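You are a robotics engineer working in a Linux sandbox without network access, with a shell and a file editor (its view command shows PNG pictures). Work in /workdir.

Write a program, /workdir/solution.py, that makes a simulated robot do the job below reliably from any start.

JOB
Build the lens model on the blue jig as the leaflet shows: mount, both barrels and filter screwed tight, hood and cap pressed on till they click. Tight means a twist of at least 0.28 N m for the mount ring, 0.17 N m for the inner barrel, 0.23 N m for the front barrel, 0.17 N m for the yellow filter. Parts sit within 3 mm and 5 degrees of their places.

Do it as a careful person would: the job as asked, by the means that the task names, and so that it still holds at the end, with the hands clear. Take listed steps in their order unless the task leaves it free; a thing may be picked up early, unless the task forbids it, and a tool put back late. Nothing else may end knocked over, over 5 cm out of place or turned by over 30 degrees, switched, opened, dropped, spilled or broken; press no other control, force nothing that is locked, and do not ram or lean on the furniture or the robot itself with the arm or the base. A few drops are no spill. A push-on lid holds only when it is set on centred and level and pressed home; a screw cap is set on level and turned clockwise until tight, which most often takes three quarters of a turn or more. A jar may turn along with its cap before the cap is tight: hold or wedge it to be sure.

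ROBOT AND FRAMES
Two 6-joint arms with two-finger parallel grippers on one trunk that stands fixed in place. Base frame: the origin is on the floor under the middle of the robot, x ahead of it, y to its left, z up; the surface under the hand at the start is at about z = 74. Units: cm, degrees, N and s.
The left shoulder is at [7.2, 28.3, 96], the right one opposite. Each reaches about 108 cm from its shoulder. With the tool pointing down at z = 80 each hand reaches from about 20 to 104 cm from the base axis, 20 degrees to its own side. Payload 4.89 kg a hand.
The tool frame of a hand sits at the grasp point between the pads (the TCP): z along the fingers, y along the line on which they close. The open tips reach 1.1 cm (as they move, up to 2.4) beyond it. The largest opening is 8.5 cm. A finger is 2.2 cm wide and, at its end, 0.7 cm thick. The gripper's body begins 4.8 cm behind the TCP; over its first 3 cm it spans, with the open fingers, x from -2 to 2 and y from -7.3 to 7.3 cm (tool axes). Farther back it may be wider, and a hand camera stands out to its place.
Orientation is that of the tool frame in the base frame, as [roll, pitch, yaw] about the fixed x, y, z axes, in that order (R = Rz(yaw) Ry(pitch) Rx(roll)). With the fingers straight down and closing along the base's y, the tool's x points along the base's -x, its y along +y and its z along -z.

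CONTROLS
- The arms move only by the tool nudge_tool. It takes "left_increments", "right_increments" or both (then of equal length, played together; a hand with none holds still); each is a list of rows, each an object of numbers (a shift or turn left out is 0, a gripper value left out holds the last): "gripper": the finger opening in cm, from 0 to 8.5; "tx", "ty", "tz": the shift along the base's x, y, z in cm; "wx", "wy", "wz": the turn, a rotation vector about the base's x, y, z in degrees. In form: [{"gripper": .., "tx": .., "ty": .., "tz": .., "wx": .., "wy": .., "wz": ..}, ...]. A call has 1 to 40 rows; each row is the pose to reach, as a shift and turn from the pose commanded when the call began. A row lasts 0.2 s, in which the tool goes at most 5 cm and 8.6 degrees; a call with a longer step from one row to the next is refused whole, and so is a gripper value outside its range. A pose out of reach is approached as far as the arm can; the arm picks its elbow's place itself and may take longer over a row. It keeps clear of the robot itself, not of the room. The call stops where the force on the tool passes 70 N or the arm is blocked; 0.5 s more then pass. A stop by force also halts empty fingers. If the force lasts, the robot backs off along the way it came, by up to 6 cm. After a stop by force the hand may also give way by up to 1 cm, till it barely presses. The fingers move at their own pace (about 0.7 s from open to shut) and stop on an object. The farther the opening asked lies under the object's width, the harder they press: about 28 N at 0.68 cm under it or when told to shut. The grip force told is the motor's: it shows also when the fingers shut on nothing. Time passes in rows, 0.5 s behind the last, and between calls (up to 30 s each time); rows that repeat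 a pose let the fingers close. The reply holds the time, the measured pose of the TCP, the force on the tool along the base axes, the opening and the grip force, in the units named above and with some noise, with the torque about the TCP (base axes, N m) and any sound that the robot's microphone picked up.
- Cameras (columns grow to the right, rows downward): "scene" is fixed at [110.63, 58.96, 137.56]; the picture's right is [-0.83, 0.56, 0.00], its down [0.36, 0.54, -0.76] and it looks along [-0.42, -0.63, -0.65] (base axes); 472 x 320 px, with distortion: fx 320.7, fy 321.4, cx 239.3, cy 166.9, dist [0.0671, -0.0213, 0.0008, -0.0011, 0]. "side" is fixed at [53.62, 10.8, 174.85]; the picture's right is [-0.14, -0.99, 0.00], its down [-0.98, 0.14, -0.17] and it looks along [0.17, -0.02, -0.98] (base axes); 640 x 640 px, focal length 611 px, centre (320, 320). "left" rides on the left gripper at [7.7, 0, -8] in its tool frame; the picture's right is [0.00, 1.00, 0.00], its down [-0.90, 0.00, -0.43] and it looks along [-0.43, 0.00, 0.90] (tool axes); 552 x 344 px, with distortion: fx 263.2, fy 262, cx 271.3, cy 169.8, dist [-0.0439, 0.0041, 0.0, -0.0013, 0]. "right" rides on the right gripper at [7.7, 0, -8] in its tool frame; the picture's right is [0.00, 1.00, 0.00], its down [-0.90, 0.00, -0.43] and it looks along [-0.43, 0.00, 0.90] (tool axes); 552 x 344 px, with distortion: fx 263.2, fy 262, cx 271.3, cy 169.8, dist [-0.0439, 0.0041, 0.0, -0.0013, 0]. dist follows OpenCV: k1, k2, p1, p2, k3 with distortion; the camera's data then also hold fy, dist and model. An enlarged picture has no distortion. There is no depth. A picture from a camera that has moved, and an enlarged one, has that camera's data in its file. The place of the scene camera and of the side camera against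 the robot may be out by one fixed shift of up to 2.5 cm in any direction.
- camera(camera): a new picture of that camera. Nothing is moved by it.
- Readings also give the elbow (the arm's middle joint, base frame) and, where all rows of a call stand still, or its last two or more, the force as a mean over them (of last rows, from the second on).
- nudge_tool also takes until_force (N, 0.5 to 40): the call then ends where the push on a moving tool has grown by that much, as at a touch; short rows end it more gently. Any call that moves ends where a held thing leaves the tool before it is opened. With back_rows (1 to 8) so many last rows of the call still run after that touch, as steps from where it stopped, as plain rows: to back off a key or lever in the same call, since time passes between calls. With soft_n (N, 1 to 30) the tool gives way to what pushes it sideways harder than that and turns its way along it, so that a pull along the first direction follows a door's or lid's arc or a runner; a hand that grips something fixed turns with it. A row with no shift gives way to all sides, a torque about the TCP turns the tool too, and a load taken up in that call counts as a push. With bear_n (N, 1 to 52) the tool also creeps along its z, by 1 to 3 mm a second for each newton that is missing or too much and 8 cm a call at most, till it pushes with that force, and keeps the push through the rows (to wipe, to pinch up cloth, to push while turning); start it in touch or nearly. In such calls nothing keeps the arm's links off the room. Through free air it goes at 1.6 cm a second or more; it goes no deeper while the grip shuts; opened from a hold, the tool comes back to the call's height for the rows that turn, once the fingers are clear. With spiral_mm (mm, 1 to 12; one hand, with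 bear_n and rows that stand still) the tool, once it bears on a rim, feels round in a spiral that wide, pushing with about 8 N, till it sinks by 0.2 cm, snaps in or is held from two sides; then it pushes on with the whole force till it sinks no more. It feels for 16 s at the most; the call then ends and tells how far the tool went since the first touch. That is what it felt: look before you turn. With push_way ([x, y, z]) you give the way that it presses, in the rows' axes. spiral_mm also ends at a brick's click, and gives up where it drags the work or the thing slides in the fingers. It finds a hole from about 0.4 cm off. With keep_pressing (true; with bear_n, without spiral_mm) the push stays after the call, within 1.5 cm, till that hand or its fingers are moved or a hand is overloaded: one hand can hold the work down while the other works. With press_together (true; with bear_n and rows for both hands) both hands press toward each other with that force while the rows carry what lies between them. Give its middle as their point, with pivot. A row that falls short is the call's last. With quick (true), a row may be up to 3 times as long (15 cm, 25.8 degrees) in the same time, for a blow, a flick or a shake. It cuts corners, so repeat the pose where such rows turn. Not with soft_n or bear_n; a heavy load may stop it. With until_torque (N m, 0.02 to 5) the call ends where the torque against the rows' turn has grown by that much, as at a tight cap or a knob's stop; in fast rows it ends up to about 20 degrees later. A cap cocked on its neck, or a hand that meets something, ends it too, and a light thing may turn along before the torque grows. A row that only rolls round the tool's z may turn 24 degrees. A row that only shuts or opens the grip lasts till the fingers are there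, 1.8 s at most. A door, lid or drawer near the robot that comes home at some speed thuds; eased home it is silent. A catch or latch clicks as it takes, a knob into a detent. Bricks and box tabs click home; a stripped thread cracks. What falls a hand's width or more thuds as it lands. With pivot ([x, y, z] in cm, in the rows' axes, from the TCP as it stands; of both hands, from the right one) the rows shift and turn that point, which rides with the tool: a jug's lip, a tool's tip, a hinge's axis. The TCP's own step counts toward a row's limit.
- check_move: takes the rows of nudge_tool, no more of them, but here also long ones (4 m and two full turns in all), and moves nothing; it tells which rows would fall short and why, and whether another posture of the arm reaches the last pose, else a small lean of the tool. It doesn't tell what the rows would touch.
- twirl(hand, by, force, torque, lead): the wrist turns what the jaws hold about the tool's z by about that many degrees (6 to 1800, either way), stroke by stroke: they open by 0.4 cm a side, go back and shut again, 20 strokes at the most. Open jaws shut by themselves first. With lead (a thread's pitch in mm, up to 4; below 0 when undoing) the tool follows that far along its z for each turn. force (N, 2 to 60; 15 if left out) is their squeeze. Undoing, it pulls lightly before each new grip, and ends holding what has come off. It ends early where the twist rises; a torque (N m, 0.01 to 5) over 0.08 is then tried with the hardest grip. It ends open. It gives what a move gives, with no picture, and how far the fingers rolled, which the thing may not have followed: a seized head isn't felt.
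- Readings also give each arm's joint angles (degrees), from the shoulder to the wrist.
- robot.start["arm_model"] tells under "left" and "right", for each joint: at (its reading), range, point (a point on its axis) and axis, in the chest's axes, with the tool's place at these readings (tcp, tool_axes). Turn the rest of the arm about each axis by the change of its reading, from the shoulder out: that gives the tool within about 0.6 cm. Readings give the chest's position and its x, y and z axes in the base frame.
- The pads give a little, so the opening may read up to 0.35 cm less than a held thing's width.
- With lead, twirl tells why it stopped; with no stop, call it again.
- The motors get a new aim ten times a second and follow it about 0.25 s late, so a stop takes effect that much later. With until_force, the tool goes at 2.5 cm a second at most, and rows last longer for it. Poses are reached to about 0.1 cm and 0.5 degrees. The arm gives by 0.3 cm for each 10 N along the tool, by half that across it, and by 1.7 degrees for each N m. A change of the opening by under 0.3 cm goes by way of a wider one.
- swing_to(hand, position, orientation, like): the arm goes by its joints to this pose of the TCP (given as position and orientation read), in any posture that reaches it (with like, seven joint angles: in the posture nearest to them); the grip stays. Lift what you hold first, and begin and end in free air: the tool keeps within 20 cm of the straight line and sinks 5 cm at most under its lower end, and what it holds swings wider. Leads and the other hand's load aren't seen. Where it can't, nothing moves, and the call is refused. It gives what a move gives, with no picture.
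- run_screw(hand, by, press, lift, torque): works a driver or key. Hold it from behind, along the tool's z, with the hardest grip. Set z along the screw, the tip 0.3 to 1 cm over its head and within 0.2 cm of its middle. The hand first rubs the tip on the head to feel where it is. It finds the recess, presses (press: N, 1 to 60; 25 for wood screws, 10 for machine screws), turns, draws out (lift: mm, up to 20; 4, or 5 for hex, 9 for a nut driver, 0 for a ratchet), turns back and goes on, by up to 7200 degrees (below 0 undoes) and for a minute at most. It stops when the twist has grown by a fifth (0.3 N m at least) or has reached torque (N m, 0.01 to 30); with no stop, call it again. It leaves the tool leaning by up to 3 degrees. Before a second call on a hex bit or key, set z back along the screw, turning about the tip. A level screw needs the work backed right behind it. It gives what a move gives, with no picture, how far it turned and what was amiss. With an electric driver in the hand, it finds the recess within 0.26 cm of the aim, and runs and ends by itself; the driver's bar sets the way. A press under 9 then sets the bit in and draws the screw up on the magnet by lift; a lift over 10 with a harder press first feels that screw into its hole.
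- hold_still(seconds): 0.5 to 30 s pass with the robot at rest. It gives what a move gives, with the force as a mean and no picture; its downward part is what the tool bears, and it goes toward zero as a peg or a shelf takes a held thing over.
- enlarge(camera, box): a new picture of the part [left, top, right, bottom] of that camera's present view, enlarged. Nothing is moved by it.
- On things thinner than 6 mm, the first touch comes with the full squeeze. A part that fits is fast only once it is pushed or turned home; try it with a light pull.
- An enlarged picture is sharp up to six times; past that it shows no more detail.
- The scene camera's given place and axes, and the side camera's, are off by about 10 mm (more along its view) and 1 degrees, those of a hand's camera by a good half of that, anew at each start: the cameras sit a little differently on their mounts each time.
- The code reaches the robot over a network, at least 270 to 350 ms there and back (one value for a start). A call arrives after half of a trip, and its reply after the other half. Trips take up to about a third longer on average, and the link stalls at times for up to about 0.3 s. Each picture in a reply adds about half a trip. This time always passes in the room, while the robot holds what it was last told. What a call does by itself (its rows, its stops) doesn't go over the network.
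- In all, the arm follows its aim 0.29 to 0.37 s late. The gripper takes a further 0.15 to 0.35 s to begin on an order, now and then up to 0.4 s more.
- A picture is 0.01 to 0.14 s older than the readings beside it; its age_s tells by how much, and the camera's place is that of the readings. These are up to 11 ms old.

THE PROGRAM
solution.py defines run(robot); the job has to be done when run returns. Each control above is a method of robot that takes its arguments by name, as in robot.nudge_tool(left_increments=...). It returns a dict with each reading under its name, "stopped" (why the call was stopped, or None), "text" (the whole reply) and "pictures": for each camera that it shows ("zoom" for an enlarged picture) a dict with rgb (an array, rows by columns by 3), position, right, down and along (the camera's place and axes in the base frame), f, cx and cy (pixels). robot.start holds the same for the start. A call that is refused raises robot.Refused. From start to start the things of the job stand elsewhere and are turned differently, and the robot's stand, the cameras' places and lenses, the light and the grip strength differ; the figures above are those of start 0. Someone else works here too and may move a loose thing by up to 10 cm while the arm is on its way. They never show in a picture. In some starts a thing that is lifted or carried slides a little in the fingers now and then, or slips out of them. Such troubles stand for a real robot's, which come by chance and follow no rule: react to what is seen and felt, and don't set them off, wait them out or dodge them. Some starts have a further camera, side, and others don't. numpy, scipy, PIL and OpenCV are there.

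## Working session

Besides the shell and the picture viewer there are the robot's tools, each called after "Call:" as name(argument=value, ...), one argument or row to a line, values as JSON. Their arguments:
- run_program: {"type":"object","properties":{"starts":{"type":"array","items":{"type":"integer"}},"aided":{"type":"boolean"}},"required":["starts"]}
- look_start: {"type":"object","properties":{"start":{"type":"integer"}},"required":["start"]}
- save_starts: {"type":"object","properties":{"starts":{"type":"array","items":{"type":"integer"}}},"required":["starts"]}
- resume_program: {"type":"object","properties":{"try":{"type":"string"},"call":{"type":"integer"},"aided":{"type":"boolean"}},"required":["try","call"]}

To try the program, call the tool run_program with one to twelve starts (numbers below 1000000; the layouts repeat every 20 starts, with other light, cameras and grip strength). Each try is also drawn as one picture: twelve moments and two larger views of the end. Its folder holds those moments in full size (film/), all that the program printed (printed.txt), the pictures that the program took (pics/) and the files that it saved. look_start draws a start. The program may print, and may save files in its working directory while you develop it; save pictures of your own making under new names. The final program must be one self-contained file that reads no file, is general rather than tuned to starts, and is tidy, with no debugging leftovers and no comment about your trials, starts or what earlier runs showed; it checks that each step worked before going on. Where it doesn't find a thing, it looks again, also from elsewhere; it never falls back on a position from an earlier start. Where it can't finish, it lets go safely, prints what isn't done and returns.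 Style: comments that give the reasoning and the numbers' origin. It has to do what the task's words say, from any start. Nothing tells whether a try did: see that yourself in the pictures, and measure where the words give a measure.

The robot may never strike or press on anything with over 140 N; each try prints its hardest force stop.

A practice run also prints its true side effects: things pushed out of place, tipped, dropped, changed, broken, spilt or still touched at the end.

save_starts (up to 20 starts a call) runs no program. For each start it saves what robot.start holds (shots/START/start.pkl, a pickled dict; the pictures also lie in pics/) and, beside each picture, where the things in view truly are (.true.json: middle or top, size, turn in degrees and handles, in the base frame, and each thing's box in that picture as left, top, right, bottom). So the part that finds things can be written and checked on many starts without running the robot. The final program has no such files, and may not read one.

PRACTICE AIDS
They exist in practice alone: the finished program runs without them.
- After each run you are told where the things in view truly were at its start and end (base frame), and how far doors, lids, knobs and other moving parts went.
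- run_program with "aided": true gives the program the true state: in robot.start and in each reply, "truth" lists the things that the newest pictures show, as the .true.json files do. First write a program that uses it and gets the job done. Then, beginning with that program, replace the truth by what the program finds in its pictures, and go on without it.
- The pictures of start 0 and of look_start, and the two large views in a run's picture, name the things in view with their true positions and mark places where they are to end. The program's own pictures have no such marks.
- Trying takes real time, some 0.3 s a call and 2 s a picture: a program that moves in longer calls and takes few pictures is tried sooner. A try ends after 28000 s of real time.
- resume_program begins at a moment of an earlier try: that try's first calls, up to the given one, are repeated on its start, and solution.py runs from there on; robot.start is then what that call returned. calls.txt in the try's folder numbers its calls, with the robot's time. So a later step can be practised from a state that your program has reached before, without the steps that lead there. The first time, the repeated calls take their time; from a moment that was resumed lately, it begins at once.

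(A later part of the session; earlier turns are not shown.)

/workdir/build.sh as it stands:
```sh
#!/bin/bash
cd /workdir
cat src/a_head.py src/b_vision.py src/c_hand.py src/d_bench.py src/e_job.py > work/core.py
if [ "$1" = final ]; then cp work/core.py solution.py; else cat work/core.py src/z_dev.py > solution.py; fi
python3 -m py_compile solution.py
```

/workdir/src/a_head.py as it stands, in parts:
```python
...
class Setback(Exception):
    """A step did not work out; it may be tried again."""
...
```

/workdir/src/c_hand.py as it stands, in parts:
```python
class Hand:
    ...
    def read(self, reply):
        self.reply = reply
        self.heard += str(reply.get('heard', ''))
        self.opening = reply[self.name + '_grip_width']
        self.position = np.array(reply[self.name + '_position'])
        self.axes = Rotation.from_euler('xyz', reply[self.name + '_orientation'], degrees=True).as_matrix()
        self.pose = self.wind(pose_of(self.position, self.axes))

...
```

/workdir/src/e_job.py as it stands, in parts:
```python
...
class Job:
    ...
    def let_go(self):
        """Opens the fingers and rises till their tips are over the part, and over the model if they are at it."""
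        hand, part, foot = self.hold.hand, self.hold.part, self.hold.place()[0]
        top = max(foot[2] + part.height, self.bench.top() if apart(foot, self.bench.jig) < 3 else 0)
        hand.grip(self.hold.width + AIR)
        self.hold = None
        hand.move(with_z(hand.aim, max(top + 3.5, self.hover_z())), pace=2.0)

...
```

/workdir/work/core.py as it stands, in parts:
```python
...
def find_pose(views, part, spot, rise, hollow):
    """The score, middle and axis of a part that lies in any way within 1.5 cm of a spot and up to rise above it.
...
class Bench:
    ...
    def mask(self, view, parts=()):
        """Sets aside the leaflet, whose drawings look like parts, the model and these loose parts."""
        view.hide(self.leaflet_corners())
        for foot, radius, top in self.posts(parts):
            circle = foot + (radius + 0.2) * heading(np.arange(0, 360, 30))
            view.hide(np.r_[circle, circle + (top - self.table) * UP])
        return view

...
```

```bash
cd /workdir && sed -n 1,290p src/e_job.py
```

```text
def pad_pose(pose, width, floor):
    """The pose that grips a width at the given pose's point, or higher, to keep the fingers over the level floor."""
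    axes = axes_of(pose)
    # That point lies 0.8 cm up the pads, which are 2.2 cm wide and 0.7 cm thick.
    drop = abs(axes[2]) @ [1.1, (width + AIR) / 2 + 0.7, 0.8]
    return shifted(with_z(pose, max(pose[2], floor + drop)), (0.8 - tip_length(width)) * axes[:, 2])


def grasp_pose(part, foot, yaw, lean=0.0):
    """The pose that holds a part standing at foot."""
    return pad_pose(pose_at(foot, yaw, lean, yaw), 2 * part.radius, foot[2] + part.tips)


def opening_for(part):
    return 2 * part.radius + AIR


@dataclass
class Hold:
    """A part in a hand."""
    hand: Hand
    part: Part
    width: float
    foot: np.ndarray    # its foot and its axes in the tool's frame
    axes: np.ndarray
    source: np.ndarray  # where it stood
    first_seen: np.ndarray = None  # what a look at it gave before it was lifted
    first_support: float = 0.0

    def place(self):
        return self.hand.position + self.hand.axes @ self.foot, self.hand.axes @ self.axes


class Job:
    def __init__(self, robot):
        self.robot = robot
        self.hands = [Hand(robot, 'left'), Hand(robot, 'right')]
        self.bench = Bench()
        self.hold = None
        self.rolled = 0.0  # how far the part in work has been screwed
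        self.done = []

    # Moving about

    def travel(self, hand, goal, grip=None):
        """Takes a hand to a pose in free air, after the other has made way."""
        for other in self.hands:
            if other is not hand:
                self.park(other)
        self.go(hand, goal, grip)

    def go(self, hand, goal, grip=None):
        load = self.hold if self.hold and self.hold.hand is hand else None
        way = [goal] if self.bench.jig is None else self.bench.route(hand, goal, max(hand.opening, grip or 0), load)
        hand.move(*way, pace=3.0 if load else 4.5, grip=grip)

    def park(self, hand):
        """In front of its own shoulder, above the leaflet's top, the hand is out of everything's way."""
        home = pose_at([50, hand.base[1], self.bench.table + 30])
        if apart(hand.pose, home) > 3:
            self.go(hand, home, 8.5)

    def nearest_hand(self, point):
        return min(self.hands, key=lambda hand: apart(hand.base, point))

    def hover_z(self):
        """At this height the fingertips pass 1.5 cm over the tallest loose part."""
        return self.bench.table + 8.0

    # Finding things

    def survey(self, round_number=0):
        """Pictures of the whole table from 30 cm up, which clears the leaflet. Each round looks from other places."""
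        views = []
        spread = (0, 8, -8, 15)[round_number % 4]
        for hand, y in zip(self.hands, (24 + spread, -12 - spread)):
            for x, lean in ((46, 0), (64, 0), (82, 12)):
                self.travel(hand, pose_at([x - abs(spread) / 2, y, self.bench.table + 30], 0, lean), 8.5)
                views.append(hand.overview())
            # The fingers take up a picture's lowest third. The rest is mostly table in at least two of the three.
            colours = [np.median(view.picture['rgb'][:view.size[1] * 3 // 5], axis=(0, 1)) for view in views[-3:]]
            hand.table_colour = np.median(colours, axis=0).astype(np.float32)
        return views

    def look_round(self, hand, point, radius, stations):
        """Enlarged pictures of a point. A station is the wrist's roll and the point's place in the tool's frame.

        The hand leans, or backs off along the camera's sight, as far as the arm's reach and the things about demand.
        """
        bearing, views = hand.bearing(point), []
        shifts = sorted(product(range(0, 50, 5), (0, 3, 6, 10)), key=lambda shift: shift[0] + 5 * shift[1])
        for roll, place in stations:
            for lean, back in shifts:
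                pose = pose_at(point, bearing + roll, lean, bearing)
                pose[:3] -= axes_of(pose) @ (place + back * unit(place - CAMERA))
                if hand.reaches(pose) and self.bench.hand_room(pose[None], 8.5)[0] > 1.5:
                    with suppress(Setback):
                        self.travel(hand, pose, 8.5)
                        views.append(hand.look(point, radius))
                    break
        return views

    def calibrate(self, hand):
        """Views the jig's ring from all round and from several heights."""
        stations = ((0, (0, 0, 7)), (-65, (1, 4, 17)), (-130, (0, 0, 7)),
                    (-20, (0, -5, 19)), (65, (0, -3, 11)), (130, (0, 2, 8)))
        views = self.look_round(hand, self.bench.jig + JIG.height * UP, 5.0, stations)
        jig, support = fit_camera(hand, views, self.bench.jig) if len(views) > 3 else (None, 0)
        if support < 0.5:
            raise Setback(f'the {hand.name} camera does not make out the ring of the jig')
        hand.doubt = 0.15
        return jig, views

    def feel_height(self, hand):
        """Touches the jig's ring with both fingertips, which gives the table's height in the arm's own terms."""
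        opening = 4.0
        pose = pose_at(self.bench.jig + (JIG.height + tip_length(opening)) * UP, hand.aim[5])
        self.travel(hand, shifted(pose, 3 * UP), opening)
        if not hand.feel(shifted(pose, -3 * UP), 0.15, 3.0):
            raise Setback('the jig is not felt where it was seen')
        hand.bear(4, 3)
        self.bench.table = self.bench.jig[2] = hand.position[2] - tip_length(hand.opening) - JIG.height
        hand.move(with_z(hand.aim, self.hover_z()))

    def prepare(self, round_number):
        bench = self.bench
        views = self.survey(round_number)
        jig, blue = find_jig(views, bench.area(0.3))
        *leaflet, paper = find_leaflet(views, bench.area(0.3))
        if blue < 0.2 or paper < 0.25:
            raise Setback('the jig or the leaflet is not found')
        bench.jig, bench.leaflet = jig, leaflet
        near, far = sorted(self.hands, key=lambda hand: apart(hand.base, jig))
        bench.jig, near_views = self.calibrate(near)
        self.feel_height(near)
        bench.jig = fit_camera(near, near_views, bench.jig)[0]
        if apart(self.calibrate(far)[0], bench.jig) > 0.25:
            raise Setback('the two cameras disagree on the place of the jig')
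        bench.leaflet = find_leaflet(views, bench.area(0.3))[:2]
        bench.place_parts([bench.mask(view) for view in views], PARTS)

    def examine(self, part, spot, on_model):
        """The score, middle and axis of the part if it lies at the spot, from slanting views all round."""
        bench, hand = self.bench, self.nearest_hand(spot)
        rise = bench.top() - spot[2] + part.radius / 2 if on_model else 2.0
        stations = [(roll, (-4, 0, 9)) for roll in (-135, -45, 45, 135)]
        views = self.look_round(hand, spot + (rise + part.height) / 2 * UP, part.radius + 3.5, stations)
        if len(views) < 3:
            return 0.0, None, None
        if not on_model:
            views = [bench.mask(view, bench.feet) for view in views]
        return find_pose(views, part, spot, rise, on_model)

    def locate(self, part):
        """Looks over the table again for all that is loose, then closely at each place where this part may be."""
        bench = self.bench
        for round_number in range(4):
            views = [bench.mask(view) for view in self.survey(round_number)]
            bench.place_parts(views, [loose for loose in PARTS if loose not in bench.built])
            spots = [bench.feet.pop(part)] if part in bench.feet else []
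            strays = find_strays([bench.mask(view, bench.feet) for view in views], part, bench.area(0.3))
            spots += [stray for stray in strays if all(apart(stray, spot) > 2 for spot in spots)]
            # Faint edges leave a true outline a third to a half of the full score; chance edges give up to a quarter.
            best = (0.27, None, None)
            for spot, on_model in [(spot, False) for spot in spots] + [(bench.seat(part), True)]:
                if best[0] < 0.3:
                    best = max(best, self.examine(part, spot, on_model), key=lambda found: found[0])
            if best[1] is not None:
                return best[1:]
        raise GiveUp(f'the {part.name} is nowhere to be seen')

    def read_label(self, part, middle, axis):
        """A ring's axis, turned round if its print is the other way up, which only close, flat views can tell."""
        stations = [(roll, (-7, 0, 5)) for roll in range(-150, 151, 75)]
        views = self.look_round(self.nearest_hand(middle), middle, part.radius + 0.6, stations)
        upright, reverse = (label_score(views, part, middle, way) for way in (axis, -axis)) if views else (0, 0)
        # Figures look much alike upside down, so the two ways are compared; under 0.3 there is only grain to be seen.
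        return -axis if reverse > max(upright + 0.01, 0.3) else axis

    def search(self, part):
        """Finds a part that has fallen or gone, and sees to it that it stands upright, on the table or on its seat."""
        for _ in range(5):
            middle, axis = self.locate(part)
            if part.label:
                axis = self.read_label(part, middle, axis)
            foot = middle - part.height / 2 * axis
            if axis[2] > np.cos(np.radians(6)):
                if abs(foot[2] - self.bench.table) < 0.35:
                    self.bench.feet[part] = at(foot, self.bench.table)
                    return
                if np.linalg.norm(foot - self.bench.seat(part) - part.travel / 2 * UP) < 0.2 + part.travel / 2:
                    self.bench.built.append(part)
                    return
            print(f'the {part.name} does not stand as it should; setting it upright')
            self.turn_up(part, middle, axis)
        raise Setback(f'the {part.name} does not stay upright')

    def sight(self, hand, part):
        """Measures a part from close above, and makes sure that it is that part and stands upright."""
        foot = self.bench.feet.pop(part)
        view = hand.look(foot + part.height * UP, part.radius + 2)
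        score, foot = best_match(view, part, foot, 1.8)
        if score < 0.5:
            # It may have been moved; the whole picture takes in about 10 cm round the hand.
            score, foot = best_match(self.bench.mask(hand.overview()), part, foot, 11)
            if score < 0.5:
                raise Setback(f'the {part.name} is not where it was')
            self.bench.feet[part] = foot
            return False
        self.bench.feet[part] = fit_rims(view, part, foot)[0]
        return True

    # Picking up and putting down

    def reaches_model(self, hand, part):
        pose = grasp_pose(part, at(self.bench.jig, self.bench.top() + 3), hand.bearing(self.bench.jig))
        return hand.reaches(pose)

    def grasps(self, hand, part, foot, lean):
        """The grasps of a part at this lean that the hand reaches, from above too, and the room that each leaves."""
        poses = np.array([grasp_pose(part, foot, hand.bearing(foot) + roll, sign * lean)
                          for sign in ((1, -1) if lean else (1,)) for roll in range(-165, 166, 11)])
        above = np.array([with_z(pose, max(pose[2] + 4.5, self.hover_z())) for pose in poses])
        poses = poses[hand.reaches(poses) & hand.reaches(above)]
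        return poses, self.bench.hand_room(poses, opening_for(part), skip=part) if len(poses) else np.zeros(0)

    def detour(self, hand, pose):
        """A small cost for way and turn, and a large one for reaching over 15 cm into the other arm's half."""
        across = -np.sign(hand.base[1]) * pose[1]
        return apart(pose, hand.aim) / 100 + abs(pose[5] - hand.aim[5]) / 400 + max(0, across - 15)

    def choose_grasp(self, part):
        """The hand and pose to take a part with, and whether it can go straight onto the model from there.

        For that the fingers must point straight down. A part that no hand can take so is first brought nearer.
        """
        options = []
        for hand in self.hands:
            for lean in range(0, 41, 5):
                direct = lean == 0 and self.reaches_model(hand, part)
                for pose, room in zip(*self.grasps(hand, part, self.bench.feet[part], lean)):
                    # Room beyond 1.2 cm gains nothing. A leaning hand sees best with its camera on the upper side.
                    camera_low = axes_of(pose)[2, 0] < -0.05
                    cost = (6 * max(0, 1.2 - room) ** 2 + (0 if direct else 2) + lean / 10 + camera_low * lean / 20
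                            + self.detour(hand, pose))
                    options.append((cost, hand, pose, direct))
        if not options:
            raise Setback(f'the {part.name} is out of reach')
        return min(options, key=lambda option: option[0])[1:]

    def pick(self, part):
        """Takes a part off the table. Tells whether the hand can set it on the model as it holds it."""
        for _ in range(4):
            hand, pose, direct = self.choose_grasp(part)
            before = self.bench.feet[part]
            self.travel(hand, with_z(pose, max(pose[2] + 3, self.hover_z())), opening_for(part))
            if self.sight(hand, part) and apart(self.bench.feet[part], before) < 0.8:
                break
        else:
            del self.bench.feet[part]
            raise Setback(f'the {part.name} is not seen clearly')
        foot = self.bench.feet.pop(part)
        self.take(hand, shifted(pose, foot - before), 2 * part.radius, part, foot, np.eye(3))
        # The pads give unevenly, which leaves the part up to 1 mm off their middle.
        self.hold.first_seen, self.hold.first_support = self.look_at_hold()
        self.hold.foot[1] = np.clip(self.hold.first_seen[1], -0.12, 0.12)
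        hand.move(with_z(hand.aim, max(hand.aim[2] + 5.5, self.hover_z())), pace=1.5)
        return direct

    def take(self, hand, pose, width, part, foot, axes):
        """From above the pose, feels down round the part and shuts the fingers on it."""
        above = with_z(pose, hand.aim[2])
        hand.move(with_z(pose, min(above[2], pose[2] + part.height + 1.0)), pace=1.5)
        if hand.feel(pose, 0.4, 6.0):
            # The thinnest parts stand 0.7 cm above the fingertips, so a stop much higher is on a part, not beside one.
            if hand.position[2] > pose[2] + 0.55:
                hand.move(above)
                raise Setback(f'something is under the fingers at the {part.name}')
            pose = with_z(pose, max(pose[2], hand.position[2] + 0.1))
        hand.settle(pose, 0.13)
        hand.grip(0)
        # The fingers centre the part between them; along x it stays where it was.
        middle = (foot + part.height / 2 * axes[:, 2] - hand.position) @ hand.axes * [1, 0, 1]
        axes = hand.axes.T @ axes
        self.hold = Hold(hand, part, width, middle - part.height / 2 * axes[:, 2], axes, foot)
        if abs(hand.opening - width) > 0.3:
            self.let_go()
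            raise Setback(f'the fingers missed the {part.name}')
```

```bash
cd /workdir && sed -n 290,560p src/e_job.py; cat src/z_dev.py
```

```text
            raise Setback(f'the fingers missed the {part.name}')

    def choose_rescue(self, part, middle, axis):
        """The hand, pose and width to take a fallen part with, so that it can be set down as nearly upright as may be.

        A grip across it does best with the hand leaning toward its top. One on its ends only gets it out of a corner.
        """
        bench, options = self.bench, []
        floor = middle[2] - part.rest_height(axis) + (part.tips if axis[2] > 0.7 else 0.25)
        if apart(middle, bench.jig) < 3:
            # The fingers stay over all of the model that they could catch along with the part.
            floor = max(floor, bench.top(part.radius - 0.4) + 0.15)
        grips = [(turn([0, lean, 0]), 2 * part.radius, 0.0) for lean in range(-180, 180, 10)]
        grips += [(turn([side, 0, 0]), part.height, part.radius - 1.2) for side in (-90, 90)]
        for spin, (grip, width, back) in product(range(0, 360, 10), grips):
            axes = axes_along(axis) @ turn(spin * UP) @ grip @ DOWN
            # One finger may be lower than the other by up to 25 degrees, which gains reach.
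            if abs(axes[2, 1]) > 0.43 or not LEANS[0] - 1 < lean_for(axes[2]) < LEANS[1] + 1:
                continue
            wanted = lean_for(axis @ axes)
            tilt_left = 100 if back else abs(wanted - np.clip(wanted, *LEANS))
            point = middle - back * axes[:, 2]
            for hand in self.hands:
                pose = hand.wind(pad_pose(pose_of(point, axes), width, floor))
                if hand.reaches(pose) and hand.reaches(shifted(pose, 7 * UP)):
                    room = bench.hand_room(pose[None], width + AIR)[0]
                    raised = (pose[:3] + (tip_length(width) - 0.8) * axes[:, 2] - point)[2]
                    cost = 6 * max(0, 1.2 - room) ** 2 + tilt_left / 10 + 3 * raised + 6 * abs(axes[2, 1]) + axes[2, 2]
                    options.append((cost + self.detour(hand, pose), hand, pose, width))
        if not options:
            raise Setback(f'the {part.name} has fallen out of reach')
        return min(options, key=lambda option: option[0])[1:]

    def turn_up(self, part, middle, axis):
        """Takes up a fallen part and sets it down turned by up to 100 degrees; an inverted one takes two goes."""
        hand, pose, width = self.choose_rescue(part, middle, axis)
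        self.travel(hand, shifted(pose, 7 * UP), width + AIR)
        self.take(hand, pose, width, part, middle - part.height / 2 * axis, axes_along(axis))
        if hand.feel(shifted(pose, 7 * UP), 0.5, 12.0):
            raise Setback(f'the {part.name} does not come along')
        self.set_down()

    def let_go(self):
        """Opens the fingers and rises till their tips are over the part, and over the model if they are at it."""
        hand, part, foot = self.hold.hand, self.hold.part, self.hold.place()[0]
        top = max(foot[2] + part.height, self.bench.top() if apart(foot, self.bench.jig) < 3 else 0)
        hand.grip(self.hold.width + AIR)
        self.hold = None
        hand.move(with_z(hand.aim, max(top + 3.5, self.hover_z())), pace=2.0)

    def look_at_hold(self):
        """Where the picture shows the held part's foot, in the tool's frame, and how much of its rims fits."""
        hold, (foot, axes) = self.hold, self.hold.place()
        view = hold.hand.look(foot + hold.part.height * UP, hold.part.radius + 1.2)
        seen, _, support = fit_rims(view, hold.part, foot, axes)
        return (seen - hold.hand.position) @ hold.hand.axes, support

    def check_hold(self):
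        """Compares the part in the fingers with how it looked there before it was lifted.

        The fit repeats to within 1 mm, and a tilt of 10 degrees halves the length of rim that fits.
        """
        seen, support = self.look_at_hold()
        if support < 0.6 * self.hold.first_support or np.linalg.norm(seen - self.hold.first_seen) > 0.17:
            raise Setback(f'the {self.hold.part.name} has shifted in the fingers')

    def set_down(self):
        """Stands the held part on the nearest free spot from which a hand can take it straight onto the model."""
        hand, part, axis, bench = self.hold.hand, self.hold.part, self.hold.axes[:, 2], self.bench
        middle = self.hold.foot + part.height / 2 * axis
        lean = np.clip(lean_for(axis), *LEANS) if abs(axis[1]) < 0.5 else 0
        # The table is convex, so what lies between the things on it is table too.
        known = [*(bench.jig + 14 * heading(np.arange(0, 360, 45))), self.hold.source, *bench.feet.values()]
        outline = cv2.convexHull(np.float32([point[:2] for point in known]))
        spots = bench.area(1.5).reshape(-1, 3)
        # A part let go on a slant tumbles by about its own width, so room is worth a longer way.
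        # Its old place does not count as free: it may have covered another part there.
        from_source = apart(spots, self.hold.source) - 2 * part.radius
        free = np.minimum(bench.room(spots, part.radius), from_source).clip(max=5.5)
        order = np.argsort(apart(spots, hand.position) + 0.3 * apart(spots, bench.jig) - 4 * free)
        for spot in spots[order[free[order] > 3.0]]:
            if cv2.pointPolygonTest(outline, spot[:2].tolist(), False) < 0:
                continue
            takers = [self.grasps(taker, part, spot + heading(taker.bearing(spot)), 0)[1] for taker in self.hands
                      if self.reaches_model(taker, part) and spot[1] * np.sign(taker.base[1]) > -15]
            if not any((room > 1.2).any() for room in takers):
                continue
            for swing in (0, 20, -20, 45, -45, 90, -90, 135, -135):
                pose = pose_at(spot, hand.aim[5] + swing, lean, hand.aim[5] + swing)
                pose[:3] += part.rest_height(axes_of(pose) @ axis) * UP - axes_of(pose) @ middle
                above = shifted(pose, 5.5 * UP)
                if (hand.reaches(pose) and hand.reaches(above)
                        and bench.hand_room(pose[None], self.hold.width + AIR)[0] > 1.2):
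                    self.travel(hand, above)
                    hand.feel(shifted(pose, 1.5 * UP), 0.5)
                    hand.feel(shifted(pose, -0.8 * UP), 0.15, 3.0)
                    bench.feet[part] = at(hand.position + hand.axes @ middle, bench.table)
                    self.let_go()
                    return
        raise Setback(f'there is no free spot for the {part.name}')

    # Building

    def over_seat(self, z):
        """The pose that holds the part's foot on the model's axis at height z."""
        pose = pose_at(at(self.bench.jig, z), self.yaw_at_model(self.hold.hand))
        return shifted(pose, -axes_of(pose) @ self.hold.foot)

    def yaw_at_model(self, hand):
        bearing = hand.bearing(self.bench.jig)
        return bearing + np.clip(hand.aim[5] - bearing, -150, 150)

    def set_on(self):
        """Lowers the held part onto its seat, lets go of it and looks whether it stands there."""
        hand, part, bench = self.hold.hand, self.hold.part, self.bench
        self.travel(hand, self.over_seat(bench.top() + 1.6))
        for second_try in (False, True):
            self.check_hold()
            hand.move(self.over_seat(bench.top() + 0.5), pace=0.6)
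            hand.settle(self.over_seat(bench.top() + 0.5), 0.1)
            seated = self.over_seat(bench.seat(part)[2] + part.travel)
            # The fits leave about 0.5 mm of play, as much as the arm scatters, so the hand yields sideways.
            hand.feel(shifted(seated, -0.35 * UP), 0.2, 8.0, soft_n=1)
            if second_try and hand.position[2] > seated[2] + 0.2:
                hand.bear(8, spiral_mm=4)
            if hand.position[2] < seated[2] + 0.2:
                break
            hand.move(self.over_seat(bench.top() + 1.6), pace=0.5)
        else:
            raise Setback(f'the {part.name} does not go down onto its seat')
        if part.clicks:
            hand.bear(15)
        self.let_go()
        # The camera looks on at a slant, so a part that sits too high shows as far off to the side.
        foot = bench.seat(part) + (part.travel if part.twist else 0) * UP
        seen, _, support = fit_rims(hand.look(foot + part.height * UP, part.radius + 1.5), part, foot)
        if support < 0.28 or apart(seen, foot) > 0.22:
            raise Setback(f'the {part.name} is not seen on its seat')
        bench.built.append(part)

    def hand_at_model(self):
        """The hand that is over the model; if none is, the nearer one is brought there."""
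        hand = min(self.hands, key=lambda hand: apart(hand.pose, self.bench.jig))
        if apart(hand.pose, self.bench.jig) > 0.5 or np.linalg.norm(hand.pose[3:5]) > 3:
            hand = self.nearest_hand(self.bench.jig)
            self.travel(hand, pose_at(at(self.bench.jig, self.bench.top() + 3.5), self.yaw_at_model(hand)))
        return hand

    def screw(self, part):
        """Runs the part down its thread and tightens it."""
        hand, tight = self.hand_at_model(), False

        def stand_by(yaw):
            pose = grasp_pose(part, self.bench.seat(part) + 0.1 * UP, yaw)
            hand.grip(opening_for(part))
            hand.move(pose, pace=1.5)
            hand.settle(pose, 0.08)

        for _ in range(5):
            stand_by(self.yaw_at_model(hand))
            rolled, rose = hand.twirl(1440)
            self.rolled += rolled
            if rose and self.rolled > part.angle / 2:
                # From this roll, the wrist has 250 degrees to go clockwise.
                stand_by(hand.bearing(self.bench.jig) + 90)
                tight = hand.tighten()
                if tight:
                    break
        if self.rolled < part.angle / 2:
            # It binds early, so it sits askew on its thread and has to come off again.
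            hand.twirl(-self.rolled - 90)
            self.rolled = 0.0
        hand.grip(opening_for(part))
        hand.move(with_z(hand.aim, self.bench.top() + 3.5), pace=2.0)
        if not tight:
            self.bench.built.remove(part)
            raise Setback(f'the {part.name} does not screw home')

    def clicked(self):
        return any('snap' in hand.heard for hand in self.hands)

    def press(self, part):
        """Unless the part has clicked already, pushes on its rim with both fingertips, harder each time."""
        for force in (22, 35):
            if self.clicked():
                return
            hand, opening = self.hand_at_model(), 2 * part.radius - 1.0
            pose = pose_at(self.bench.seat(part) + (part.height + tip_length(opening)) * UP, self.yaw_at_model(hand))
            hand.move(shifted(pose, 1.5 * UP), pace=1.0, grip=opening)
            hand.feel(pose)
            hand.bear(force, 8)
            # The robot takes tips that leave a rim for a lost hold and stops there, so the rise comes in two calls.
            hand.play(shifted(pose, 0.7 * UP)[None])
            hand.move(shifted(pose, 1.5 * UP), pace=1.0)
        if not self.clicked():
            self.bench.built.remove(part)
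            raise Setback(f'the {part.name} does not click')

    def add(self, part):
        """One step of the leaflet, from wherever an earlier go at it ended."""
        bench = self.bench
        if part not in bench.feet and part not in bench.built:
            self.search(part)
        if part not in bench.built:
            if not self.pick(part):
                self.set_down()
                if not self.pick(part):
                    raise Setback(f'the {part.name} cannot be taken straight from above')
            self.set_on()
        if part.twist:
            self.screw(part)
        if part.clicks:
            self.press(part)

    # Setbacks

    def empty_hand(self):
        """Sets down a part that is still held after a setback. How it then stands has to be seen anew."""
        if self.hold is None:
            return
        hand, part = self.hold.hand, self.hold.part
        if abs(hand.opening - self.hold.width) > 0.5:
            self.hold = None
            return
        if apart(hand.pose, self.bench.jig) < 3:
            clear = hand.aim[2] + max(0, self.bench.top() + 1.6 - self.hold.place()[0][2])
            if hand.feel(with_z(hand.aim, clear), 0.5, 12.0):
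                self.let_go()  # it is stuck on the model, and is not torn off
                return
        self.set_down()
        del self.bench.feet[part]

    def insist(self, step, tries):
        for number in range(tries):
            try:
                self.empty_hand()
                return step(number)
            except (Setback, self.robot.Refused) as setback:
                print(setback)
        raise GiveUp(f'no success in {tries} goes')

    def build(self):
        self.insist(self.prepare, 4)
        for part in PARTS:
            self.rolled = 0.0
            for hand in self.hands:
                hand.heard = ''
            self.insist(lambda _: self.add(part), 12)
            self.done.append(part)

    def withdraw(self):
        """Leaves nothing in the fingers, if need be by lowering it where it is, and takes both hands clear."""
        with suppress(GiveUp):
            self.insist(lambda _: None, 2)
        with suppress(Setback, self.robot.Refused):
            if self.hold:
                self.hold.hand.feel(with_z(self.hold.hand.aim, self.bench.table), 0.3)
                self.let_go()
        for hand in self.hands:
            with suppress(Setback, self.robot.Refused):
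                self.park(hand)


def run(robot):
    job = Job(robot)
    try:
        job.build()
    except GiveUp as reason:
        print(f'Giving up: {reason}. Not done:', ', '.join(part.name for part in PARTS if part not in job.done))
    job.withdraw()


# ---------------------------------------------------------------- development wrapper
import pickle, time, inspect, traceback
np.set_printoptions(precision=2, suppress=True, linewidth=200)
DEV = dict(views=[], log=open('log.txt', 'w', buffering=1), t0=time.time(), job=None, tag='', calls=0)
TRUE_NAME = {'focus ring': 'ribbed focus ring'}
def note(*a):
    j = DEV['job']
    t = max(h.reply['time_s'] for h in j.hands) if j else 0
    print(f'[{t:6.1f} {time.time()-DEV["t0"]:5.0f}]', *a, file=DEV['log'])
def true_things():
    j = DEV['job']
    if 'truth' not in j.robot.start: return {}
    return {t['name']: t for t in DEV.get('truth', [])}
def _wrap(cls, name, after):
    f = getattr(cls, name) if cls else globals()[name]
    def g(*a, **k):
        try:
            r = f(*a, **k)
        except Setback as e:
            note('  !!', name, e); raise
        after(r, *a, **k); return r
    if cls: setattr(cls, name, g)
    else: globals()[name] = g
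def _keep(v, h, *a):
    caller = [f.function for f in inspect.stack()[2:5]]
    j = DEV['job']; held = j.hold and (j.hold.part.name, j.hold.foot.copy())
    DEV['views'].append(dict(picture=v.picture, hand=h.name, position=h.position, axes=h.axes, opening=h.opening, caller=caller, part=DEV['tag'],
        mount_error=h.mount_error.copy(), table_colour=h.table_colour, args=a, held=held, upright=j.hold and j.hold.axes, truth=true_things(), time=h.reply['time_s'],
        jig=None if j.bench.jig is None else j.bench.jig.copy(), top=None if j.bench.jig is None else j.bench.top(),
        leaflet=j.bench.leaflet, feet={p.name: f for p, f in j.bench.feet.items()}, built=len(j.bench.built)))
    note('   picture', len(DEV['views']) - 1, caller[0])
_wrap(Hand, 'look', _keep); _wrap(Hand, 'overview', _keep)
def _played(r, h, poses, grip=None, **o):
    if r or o or 'heard' in h.reply or grip == 0:
        note('   play', h.name, o, 'grip', grip, 'pose', h.pose, 'off', (h.pose - poses[-1])[:3], 'F', h.reply[h.name + '_force'], 'w', h.opening, h.reply[h.name + '_grip_force'], (h.reply['stopped'] or '')[:110], h.reply.get('heard', ''))
_wrap(Hand, 'play', _played)
_wrap(Hand, 'settle', lambda r, h, goal, w: note('   settled', h.pose - goal))
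def _fit(r, view, part, foot, axes=np.eye(3), free=(0, 1)):
    if part is not JIG:
        t = true_things().get(TRUE_NAME.get(part.name, part.name))
        note('   fit', part.name, free, r[0], 'change', (r[0] - foot) @ axes, turn_of(axes.T @ r[1])[:2], f'support {r[2]:.2f}', ('true', t['centre'], t['foot_top_z'], t['tilt']) if t else '')
_wrap(None, 'fit_rims', _fit)
_wrap(None, 'best_match', lambda r, v, part, near, span: part is not JIG and note('   match', part.name, f'{r[0]:.2f}', r[1], 'moved', (r[1] - near)[:2]))
_wrap(None, 'fit_camera', lambda r, h, v, f: note('camera', h.name, h.mount_error, r))
def _pose(r, views, part, spot, rise, hollow):
    t = true_things().get(TRUE_NAME.get(part.name, part.name))
    note('POSE', part.name, len(views), 'spot', spot, f'score {r[0]:.2f}', r[1], f'tilt {np.degrees(np.arccos(r[2][2])):.0f}', ('true', t['centre'], t['foot_top_z'], t['tilt']) if t else '')
_wrap(None, 'find_pose', _pose)
_wrap(None, 'label_score', lambda r, v, p, m, a: note('LABEL', p.name, len(v), f'{r:.3f}', a, true_things().get(TRUE_NAME.get(p.name, p.name), {}).get('tilt')))
_wrap(Job, 'choose_rescue', lambda r, j, p, m, a: note('RESCUE', r[0].name, r[1], r[2], 'lean', round(lean_for(axes_of(r[1])[2])), 'wanted', round(lean_for(a @ axes_of(r[1]))), 'room', j.bench.hand_room(r[1][None], r[2] + AIR)))
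_wrap(None, 'find_strays', lambda r, *a: note('strays', [x[:2] for x in r]))
_wrap(None, 'find_jig', lambda r, *a: note('jig', r))
_wrap(None, 'find_leaflet', lambda r, *a: note('leaflet', r))
_wrap(Bench, 'place_parts', lambda r, b, v, w: note('parts', ' '.join(f'{p.name[:5]} {f[0]:.1f},{f[1]:.1f}' for p, f in b.feet.items()), 'missing', [p.name for p in w if p not in b.feet]))
def _route(r, b, h, goal, opening, load=None):
    poses = np.concatenate([leg(a, c, 1.0) for a, c in zip([h.aim] + r, r)])
    room = b.hand_room(poses, opening, load=load).min()
    if room < 1.0 or len(r) > 3: note('   route', h.name, h.aim, '->', goal, len(r), f'room {room:.2f}')
_wrap(Bench, 'route', _route)
_wrap(Job, 'choose_grasp', lambda r, j, part: note('grasp', part.name, r[0].name, r[1], r[2], 'room', j.bench.hand_room(r[1][None], opening_for(part), skip=part)))
_wrap(Job, 'feel_height', lambda r, j, h: note('table', j.bench.table))
_wrap(Job, 'set_down', lambda r, j: note('set down'))
for _n in ('pick', 'set_on', 'screw', 'press', 'prepare', 'search'): _wrap(Job, _n, lambda *a: None)
_tighten = Hand.tighten
def _tighten2(hand):
    curve, read = [], hand.read
    def spy(r):
        read(r); curve.append(f'{hand.pose[5]:.0f}:{r[hand.name + "_torque"][2]:.2f}' + str(r.get('heard', '')))
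    hand.read = spy
    try: r = _tighten(hand)
    finally: del hand.read
    note('RAMP', DEV['tag'], r, hand.reply[hand.name + '_grip_force'], ' '.join(curve)); return r
Hand.tighten = _tighten2
_add = Job.add
def _add2(j, part):
    DEV['tag'] = part.name; note('=====', part.name); return _add(j, part)
Job.add = _add2
_init = Job.__init__
def _init2(j, robot):
    _init(j, robot); DEV['job'] = j
Job.__init__ = _init2
class _Spy:
    def __init__(s, robot): s._r = robot; s.start = robot.start; s.Refused = robot.Refused
    def __getattr__(s, n):
        def call(**k):
            DEV['calls'] += 1
            r = getattr(s._r, n)(**k)
            if n in ('camera', 'enlarge') and 'truth' in r: DEV['truth'] = r['truth']
            if n == 'twirl':
                note('   twirl', k['by'], bool(r['stopped']), r[k['hand']+'_position'], r[k['hand']+'_orientation'], [l for l in r['text'].split('\n') if not l.startswith(('left', 'right', 'chest', 'time_s'))])
            return r
        return call
_run = run
def run(robot):
    try:
        _run(_Spy(robot))
    except Exception:
        note(traceback.format_exc()); print(traceback.format_exc()[-600:])
    note('end')
    for v in DEV['views']:
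        v['picture'] = dict(v['picture'], rgb=cv2.imencode('.png', v['picture']['rgb'])[1])
    pickle.dump(DEV['views'], open('views.pkl', 'wb'))
```

```bash
cd /workdir && ls runs/032_start100 runs/032_start100/film && cat runs/032_start100/printed.txt && grep -n "===== yellow" runs/032_start100/log.txt | head -3; awk '/===== yellow/{f=1} f{print}' runs/032_start100/log.txt | cut -c1-260 | head -90
```

```text
runs/032_start100:
calls.txt
film
film.png
log.txt
pics
printed.txt
solution.py
views.pkl

runs/032_start100/film:
00_0s.png
01_55s.png
02_104s.png
03_220s.png
04_415s.png
05_636s.png
06_916s.png
07_1260s.png
08_1564s.png
09_1932s.png
10_2260s.png
11_2753s.png
the right hand did not get through (stopped in row 7 (right hand): the held thing left the tool; the commanded pose is now the measured one)
the right hand did not get through (stopped in row 20 (right hand): the held thing left the tool; the commanded pose is now the measured one)
the yellow filter does not stand as it should; setting it upright
the fingers missed the yellow filter
the yellow filter does not stand as it should; setting it upright
the fingers missed the yellow filter
the yellow filter does not stand as it should; setting it upright
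the fingers missed the yellow filter
the yellow filter does not stand as it should; setting it upright
the fingers missed the yellow filter
the yellow filter does not stand as it should; setting it upright
the fingers missed the yellow filter
the yellow filter does not stand as it should; setting it upright
the fingers missed the yellow filter
the yellow filter does not stand as it should; setting it upright
the fingers missed the yellow filter
the yellow filter does not stand as it should; setting it upright
the fingers missed the yellow filter
the yellow filter does not stand as it should; setting it upright
the fingers missed the yellow filter
the yellow filter does not stand as it should; setting it upright
the fingers missed the yellow filter
the yellow filter does not stand as it should; setting it upright
the fingers missed the yellow filter
Giving up: no success in 12 goes. Not done: yellow filter, lens hood, hood cap
225:[1023.9  1261] ===== yellow filter
237:[1042.8  1275] ===== yellow filter
269:[1190.0  1430] ===== yellow filter
[1023.9  1261] ===== yellow filter
[1023.9  1261] grasp yellow filter right [  57.     -8.08   76.58    0.      0.   -100.  ] True room [10.03]
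[1027.7  1264]    picture 68 sight
[1027.7  1264]    match yellow filter 0.83 [57.02 -7.98 74.  ] moved [0.02 0.1 ]
[1027.7  1264]    fit yellow filter (0, 1) [57.04 -7.94 74.  ] change [0.02 0.04 0.  ] [0. 0.] support 0.91 
[1032.7  1267]    play right {'until_force': 6.0} grip None pose [  57.01   -7.86   76.63    0.05   -0.31 -100.2 ] off [-0.03  0.08  0.05] F [0.0, 0.8, 0.1] w 6.41 0.1  
[1032.7  1267]    settled [-0.03  0.08  0.05  0.05 -0.31 -0.2 ]
[1035.2  1268]    play right {} grip 0 pose [  57.     -7.85   76.61    0.18   -0.13 -100.2 ] off [-0.03  0.05  0.01] F [-0.9, -0.4, 0.1] w 4.91 20.1  
[1035.2  1269]    picture 69 look_at_hold
[1035.2  1270]    fit yellow filter (0, 1) [57.04 -7.93 74.  ] change [ 0.05 -0.    0.  ] [0. 0.] support 0.74 
[1042.8  1275]    play right {} grip None pose [  76.17    4.02   88.65   -0.08    0.12 -100.2 ] off [-1.85 -1.17  0.24] F [0.1, 0.5, 1.4] w 0.39 2.4 stopped in row 20 (right hand): the held thing left the tool; the commanded pose is now the measured one 
[1042.8  1275]   !! set_on the right hand did not get through (stopped in row 20 (right hand): the held thing left the tool; the commanded pose is now the measured one)
[1042.8  1275] ===== yellow filter
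[1047.5  1279]    play right {} grip 8.5 pose [ 49.95 -42.15 103.98  -0.    -0.1    0.  ] off [-0.05 -0.14 -0.02] F [-0.1, 1.0, 1.6] w 8.49 0.1  thud
[1050.1  1282]    picture 70 survey
[1053.3  1285]    picture 71 survey
[1056.2  1289]    picture 72 survey
[1063.3  1295]    picture 73 survey
[1066.4  1299]    picture 74 survey
[1069.6  1302]    picture 75 survey
[1069.6  1305] parts lens  74.1,39.8 hood  66.7,5.1 missing ['yellow filter']
[1069.6  1305] strays [array([117.9, -21.1]), array([35.1, -5.8]), array([35.4, 18.8])]
[1076.6  1311]    picture 76 look_round
[1082.9  1317]    picture 77 look_round
[1089.7  1324]    picture 78 look_round
[1093.9  1328]    picture 79 look_round
[1098.1  1332]    picture 80 look_round
[1102.2  1336]    picture 81 look_round
[1102.2  1343] POSE yellow filter 4 spot [35.1 -5.8 74. ] score 0.15 [35.18 -5.2  75.69] tilt 55 
[1122.6  1360]    picture 82 look_round
[1126.8  1364]    picture 83 look_round
[1131.0  1368]    picture 84 look_round
[1135.2  1372]    picture 85 look_round
[1135.2  1379] POSE yellow filter 4 spot [35.4 18.8 74. ] score 0.15 [35.17 18.42 75.67] tilt 55 
[1153.0  1392]    picture 86 look_round
[1157.2  1397]    picture 87 look_round
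[1161.3  1400]    picture 88 look_round
[1165.5  1403]    picture 89 look_round
[1165.5  1411] POSE yellow filter 4 spot [78.06  5.09 83.9 ] score 0.29 [78.04  5.09 84.15] tilt 174 
[1165.5  1411] RESCUE left [ 77.33   5.01  86.69   3.78 -33.9    6.36] 5.0 lean 34 wanted -140 room [0.72]
[1183.1  1424]    play left {'until_force': 6.0} grip None pose [ 77.39   5.    86.69   3.75 -33.89   6.47] off [ 0.06 -0.01  0.  ] F [-0.3, -0.3, 0.4] w 6.37 0.1  
[1183.1  1424]    settled [ 0.06 -0.01  0.   -0.02  0.01  0.11]
[1185.5  1427]    play left {} grip 0 pose [ 77.38   5.    86.69   3.75 -33.89   6.47] off [ 0.02 -0.01  0.  ] F [0.2, 0.5, -0.3] w 0.0 15.5  
[1190.0  1430]   !! search the fingers missed the yellow filter
[1190.0  1430] ===== yellow filter
[1193.5  1434]    picture 90 survey
[1196.6  1437]    picture 91 survey
[1199.8  1440]    picture 92 survey
[1206.8  1447]    picture 93 survey
[1209.7  1450]    picture 94 survey
[1212.9  1453]    picture 95 survey
[1212.9  1457] parts lens  74.1,39.6 hood  66.7,5.1 missing ['yellow filter']
[1212.9  1457] strays [array([117.9, -21.1]), array([34.8, -6.1]), array([ 34.8, -45.4])]
[1220.5  1462]    picture 96 look_round
[1226.9  1468]    picture 97 look_round
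[1233.7  1473]    picture 98 look_round
[1237.8  1477]    picture 99 look_round
[1242.0  1480]    picture 100 look_round
[1246.1  1484]    picture 101 look_round
[1246.1  1492] POSE yellow filter 4 spot [34.8 -6.1 74. ] score 0.15 [35.02 -5.65 75.99] tilt 53 
[1267.2  1505]    picture 102 look_round
[1271.4  1508]    picture 103 look_round
[1275.6  1511]    picture 104 look_round
[1279.8  1515]    picture 105 look_round
[1279.8  1522] POSE yellow filter 4 spot [ 34.8 -45.4  74. ] score 0.14 [ 34.49 -46.23  76.71] tilt 56 
[1298.2  1534]    picture 106 look_round
[1302.3  1538]    picture 107 look_round
[1306.5  1544]    picture 108 look_round
[1310.7  1548]    picture 109 look_round
[1310.7  1556] POSE yellow filter 4 spot [78.06  5.09 83.9 ] score 0.30 [78.05  5.05 84.16] tilt 175 
[1310.7  1556] RESCUE left [77.96  4.31 86.8  35.12 -3.97 86.49] 5.0 lean 35 wanted -140 room [0.73]
[1326.1  1566]    play left {'until_force': 6.0} grip None pose [77.99  4.4  86.68 35.32 -4.18 86.46] off [ 0.03  0.09 -0.12] F [0.0, 0.3, -0.2] w 6.41 0.1  
[1327.3  1567]    settled [-0.04 -0.03  0.03  0.2  -0.21 -0.03]
[1329.7  1570]    play left {} grip 0 pose [77.92  4.28 86.82 35.32 -4.18 86.46] off [-0.02 -0.02  0.01] F [-0.2, -0.9, 0.0] w 0.01 15.5  
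[1334.0  1574]   !! search the fingers missed the yellow filter
[1334.0  1574] ===== yellow filter
[1338.5  1578]    picture 110 survey
[1341.5  1580]    picture 111 survey
[1344.7  1583]    picture 112 survey
[1351.7  1589]    picture 113 survey
[1354.7  1592]    picture 114 survey
[1357.9  1596]    picture 115 survey
[1357.9  1600] parts lens  74.1,39.6 hood  66.7,5.1 missing ['yellow filter']
[1357.9  1600] strays [array([117.9, -21.4]), array([35.1, -6.1]), array([35.1, 18.5])]
[1365.6  1605]    picture 116 look_round
[1372.0  1610]    picture 117 look_round
[1376.8  1614]    picture 118 look_round
[1376.8  1620] POSE yellow filter 3 spot [117.9 -21.4  74. ] score 0.22 [117.35 -19.86  78.39] tilt 79 
[1392.6  1631]    picture 119 look_round
[1396.8  1635]    picture 120 look_round
```

```bash
cd /workdir && ls work | head -80; python3 - <<'E'
import pickle, cv2, numpy as np
V=pickle.load(open('runs/032_start100/views.pkl','rb'))
ims=[cv2.imdecode(V[i]['picture']['rgb'],1)[...,::-1] for i in range(70,76)]
m=np.vstack([np.hstack(ims[:3]),np.hstack(ims[3:])])
cv2.imwrite('work/s100_survey.png',m)
ims=[cv2.resize(cv2.imdecode(V[i]['picture']['rgb'],1)[...,::-1],(552,344)) for i in range(86,90)]
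cv2.imwrite('work/s100_model.png',np.vstack([np.hstack(ims[:2]),np.hstack(ims[2:])]))
E
```

```text
a_motion_old.py
base.py
base2.py
cal0.py
cal010.pkl
cases.pkl
col.py
core.py
exp1.py
exp10.py
exp11.py
exp12.py
exp13.py
exp14.py
exp2.py
exp3.py
exp4.py
exp5.py
exp6.py
exp7.py
exp8.py
exp9.py
exp_head.py
leaf.png
lib.py
m.png
m1.png
mkexp.sh
mont.py
p16.sh
past.py
reach.py
rims.py
rims2.py
rings.pkl
scenes0.png
scenes1.png
src_v14
src_v17
src_v19
src_v20
t1.py
t10.py
t11.py
t12.py
t13.py
t14.py
t15.py
t16.py
t2.py
t3.py
t4.py
t5.py
t6.py
t7.py
t8.py
t9.py
```

View /workdir/work/s100_survey.png

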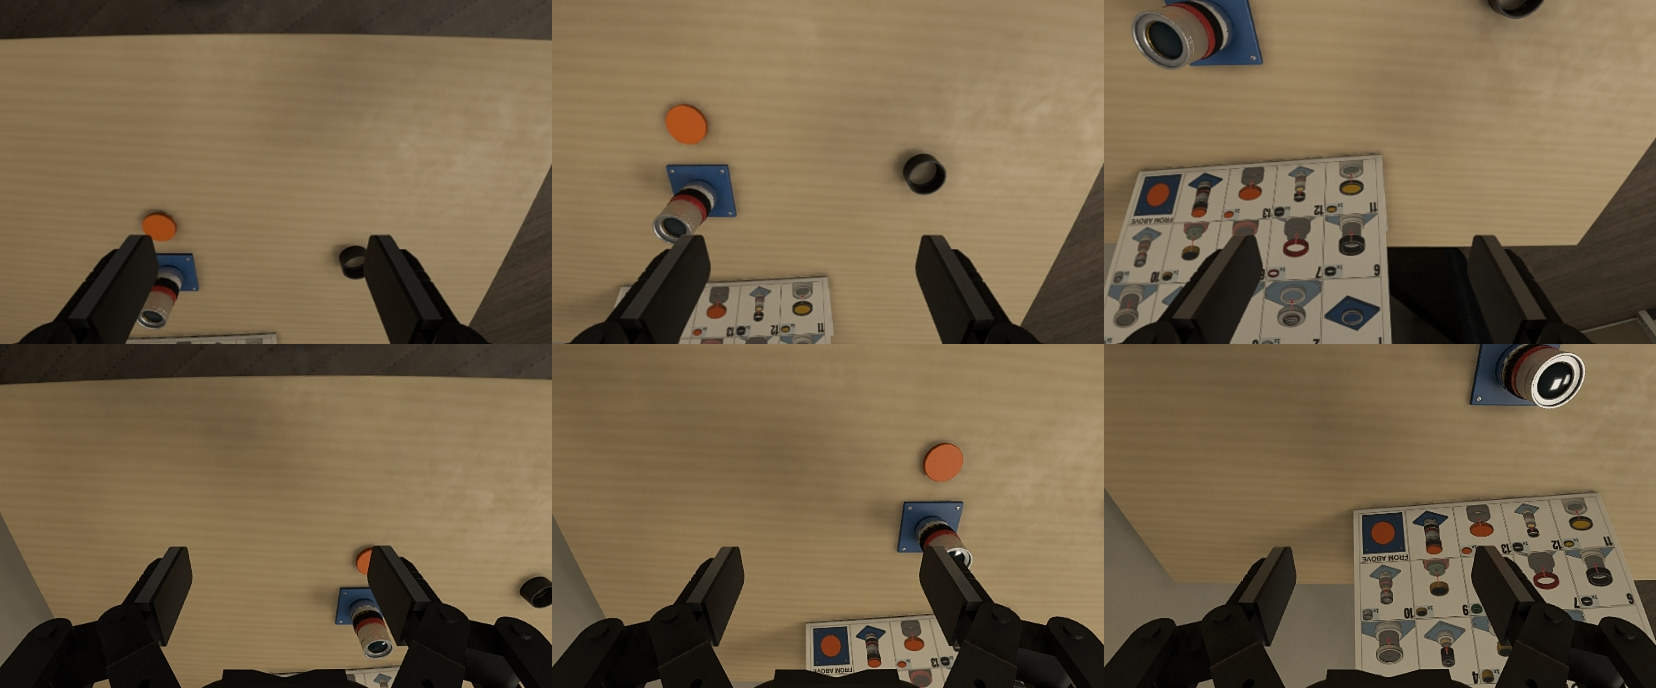

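```bash
cd /workdir && python3 - <<'E'
p='src/e_job.py'
s=open(p).read()
s=s.replace("""        self.rolled = 0.0  # how far the part in work has been screwed
        self.done = []
""","""        self.rolled = 0.0  # how far the part in work has been screwed
        self.blanks = []   # where it seemed to be, but the fingers shut on nothing
        self.done = []
""")
s=s.replace("""        if len(views) < 3:
            return 0.0, None, None
        if not on_model:
            views = [bench.mask(view, bench.feet) for view in views]
        return find_pose(views, part, spot, rise, on_model)
""","""        if not on_model:
            views = [bench.mask(view, bench.feet) for view in views]
        if len(views) > 2:
            score, middle, axis = find_pose(views, part, spot, rise, on_model)
            # The model's own rims can pass for those of a part of the same width.
            if not any(on_model and np.linalg.norm(middle - blank) < 0.5 for blank in self.blanks):
                return score, middle, axis
        return 0.0, None, None
""")
s=s.replace("""        if abs(hand.opening - width) > 0.3:
            self.let_go()
            raise Setback(f'the fingers missed the {part.name}')
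""","""        if hand.opening < 0.3:
            self.blanks.append(hand.position + hand.axes @ middle)
        if abs(hand.opening - width) > 0.3:
            self.let_go()
            raise Setback(f'the fingers missed the {part.name}')
""")
s=s.replace("""            self.rolled = 0.0
            for hand in self.hands:
""","""            self.rolled, self.blanks = 0.0, []
            for hand in self.hands:
""")
open(p,'w').write(s)
E
diff work/src_v20/e_job.py src/e_job.py; ./build.sh
```

```text
42a43
>         self.blanks = []   # where it seemed to be, but the fingers shut on nothing
150,151d150
<         if len(views) < 3:
<             return 0.0, None, None
154c153,158
<         return find_pose(views, part, spot, rise, on_model)
---
>         if len(views) > 2:
>             score, middle, axis = find_pose(views, part, spot, rise, on_model)
>             # The model's own rims can pass for those of a part of the same width.
>             if not any(on_model and np.linalg.norm(middle - blank) < 0.5 for blank in self.blanks):
>                 return score, middle, axis
>         return 0.0, None, None
287a292,293
>         if hand.opening < 0.3:
>             self.blanks.append(hand.position + hand.axes @ middle)
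534c540
<             self.rolled = 0.0
---
>             self.rolled, self.blanks = 0.0, []
```

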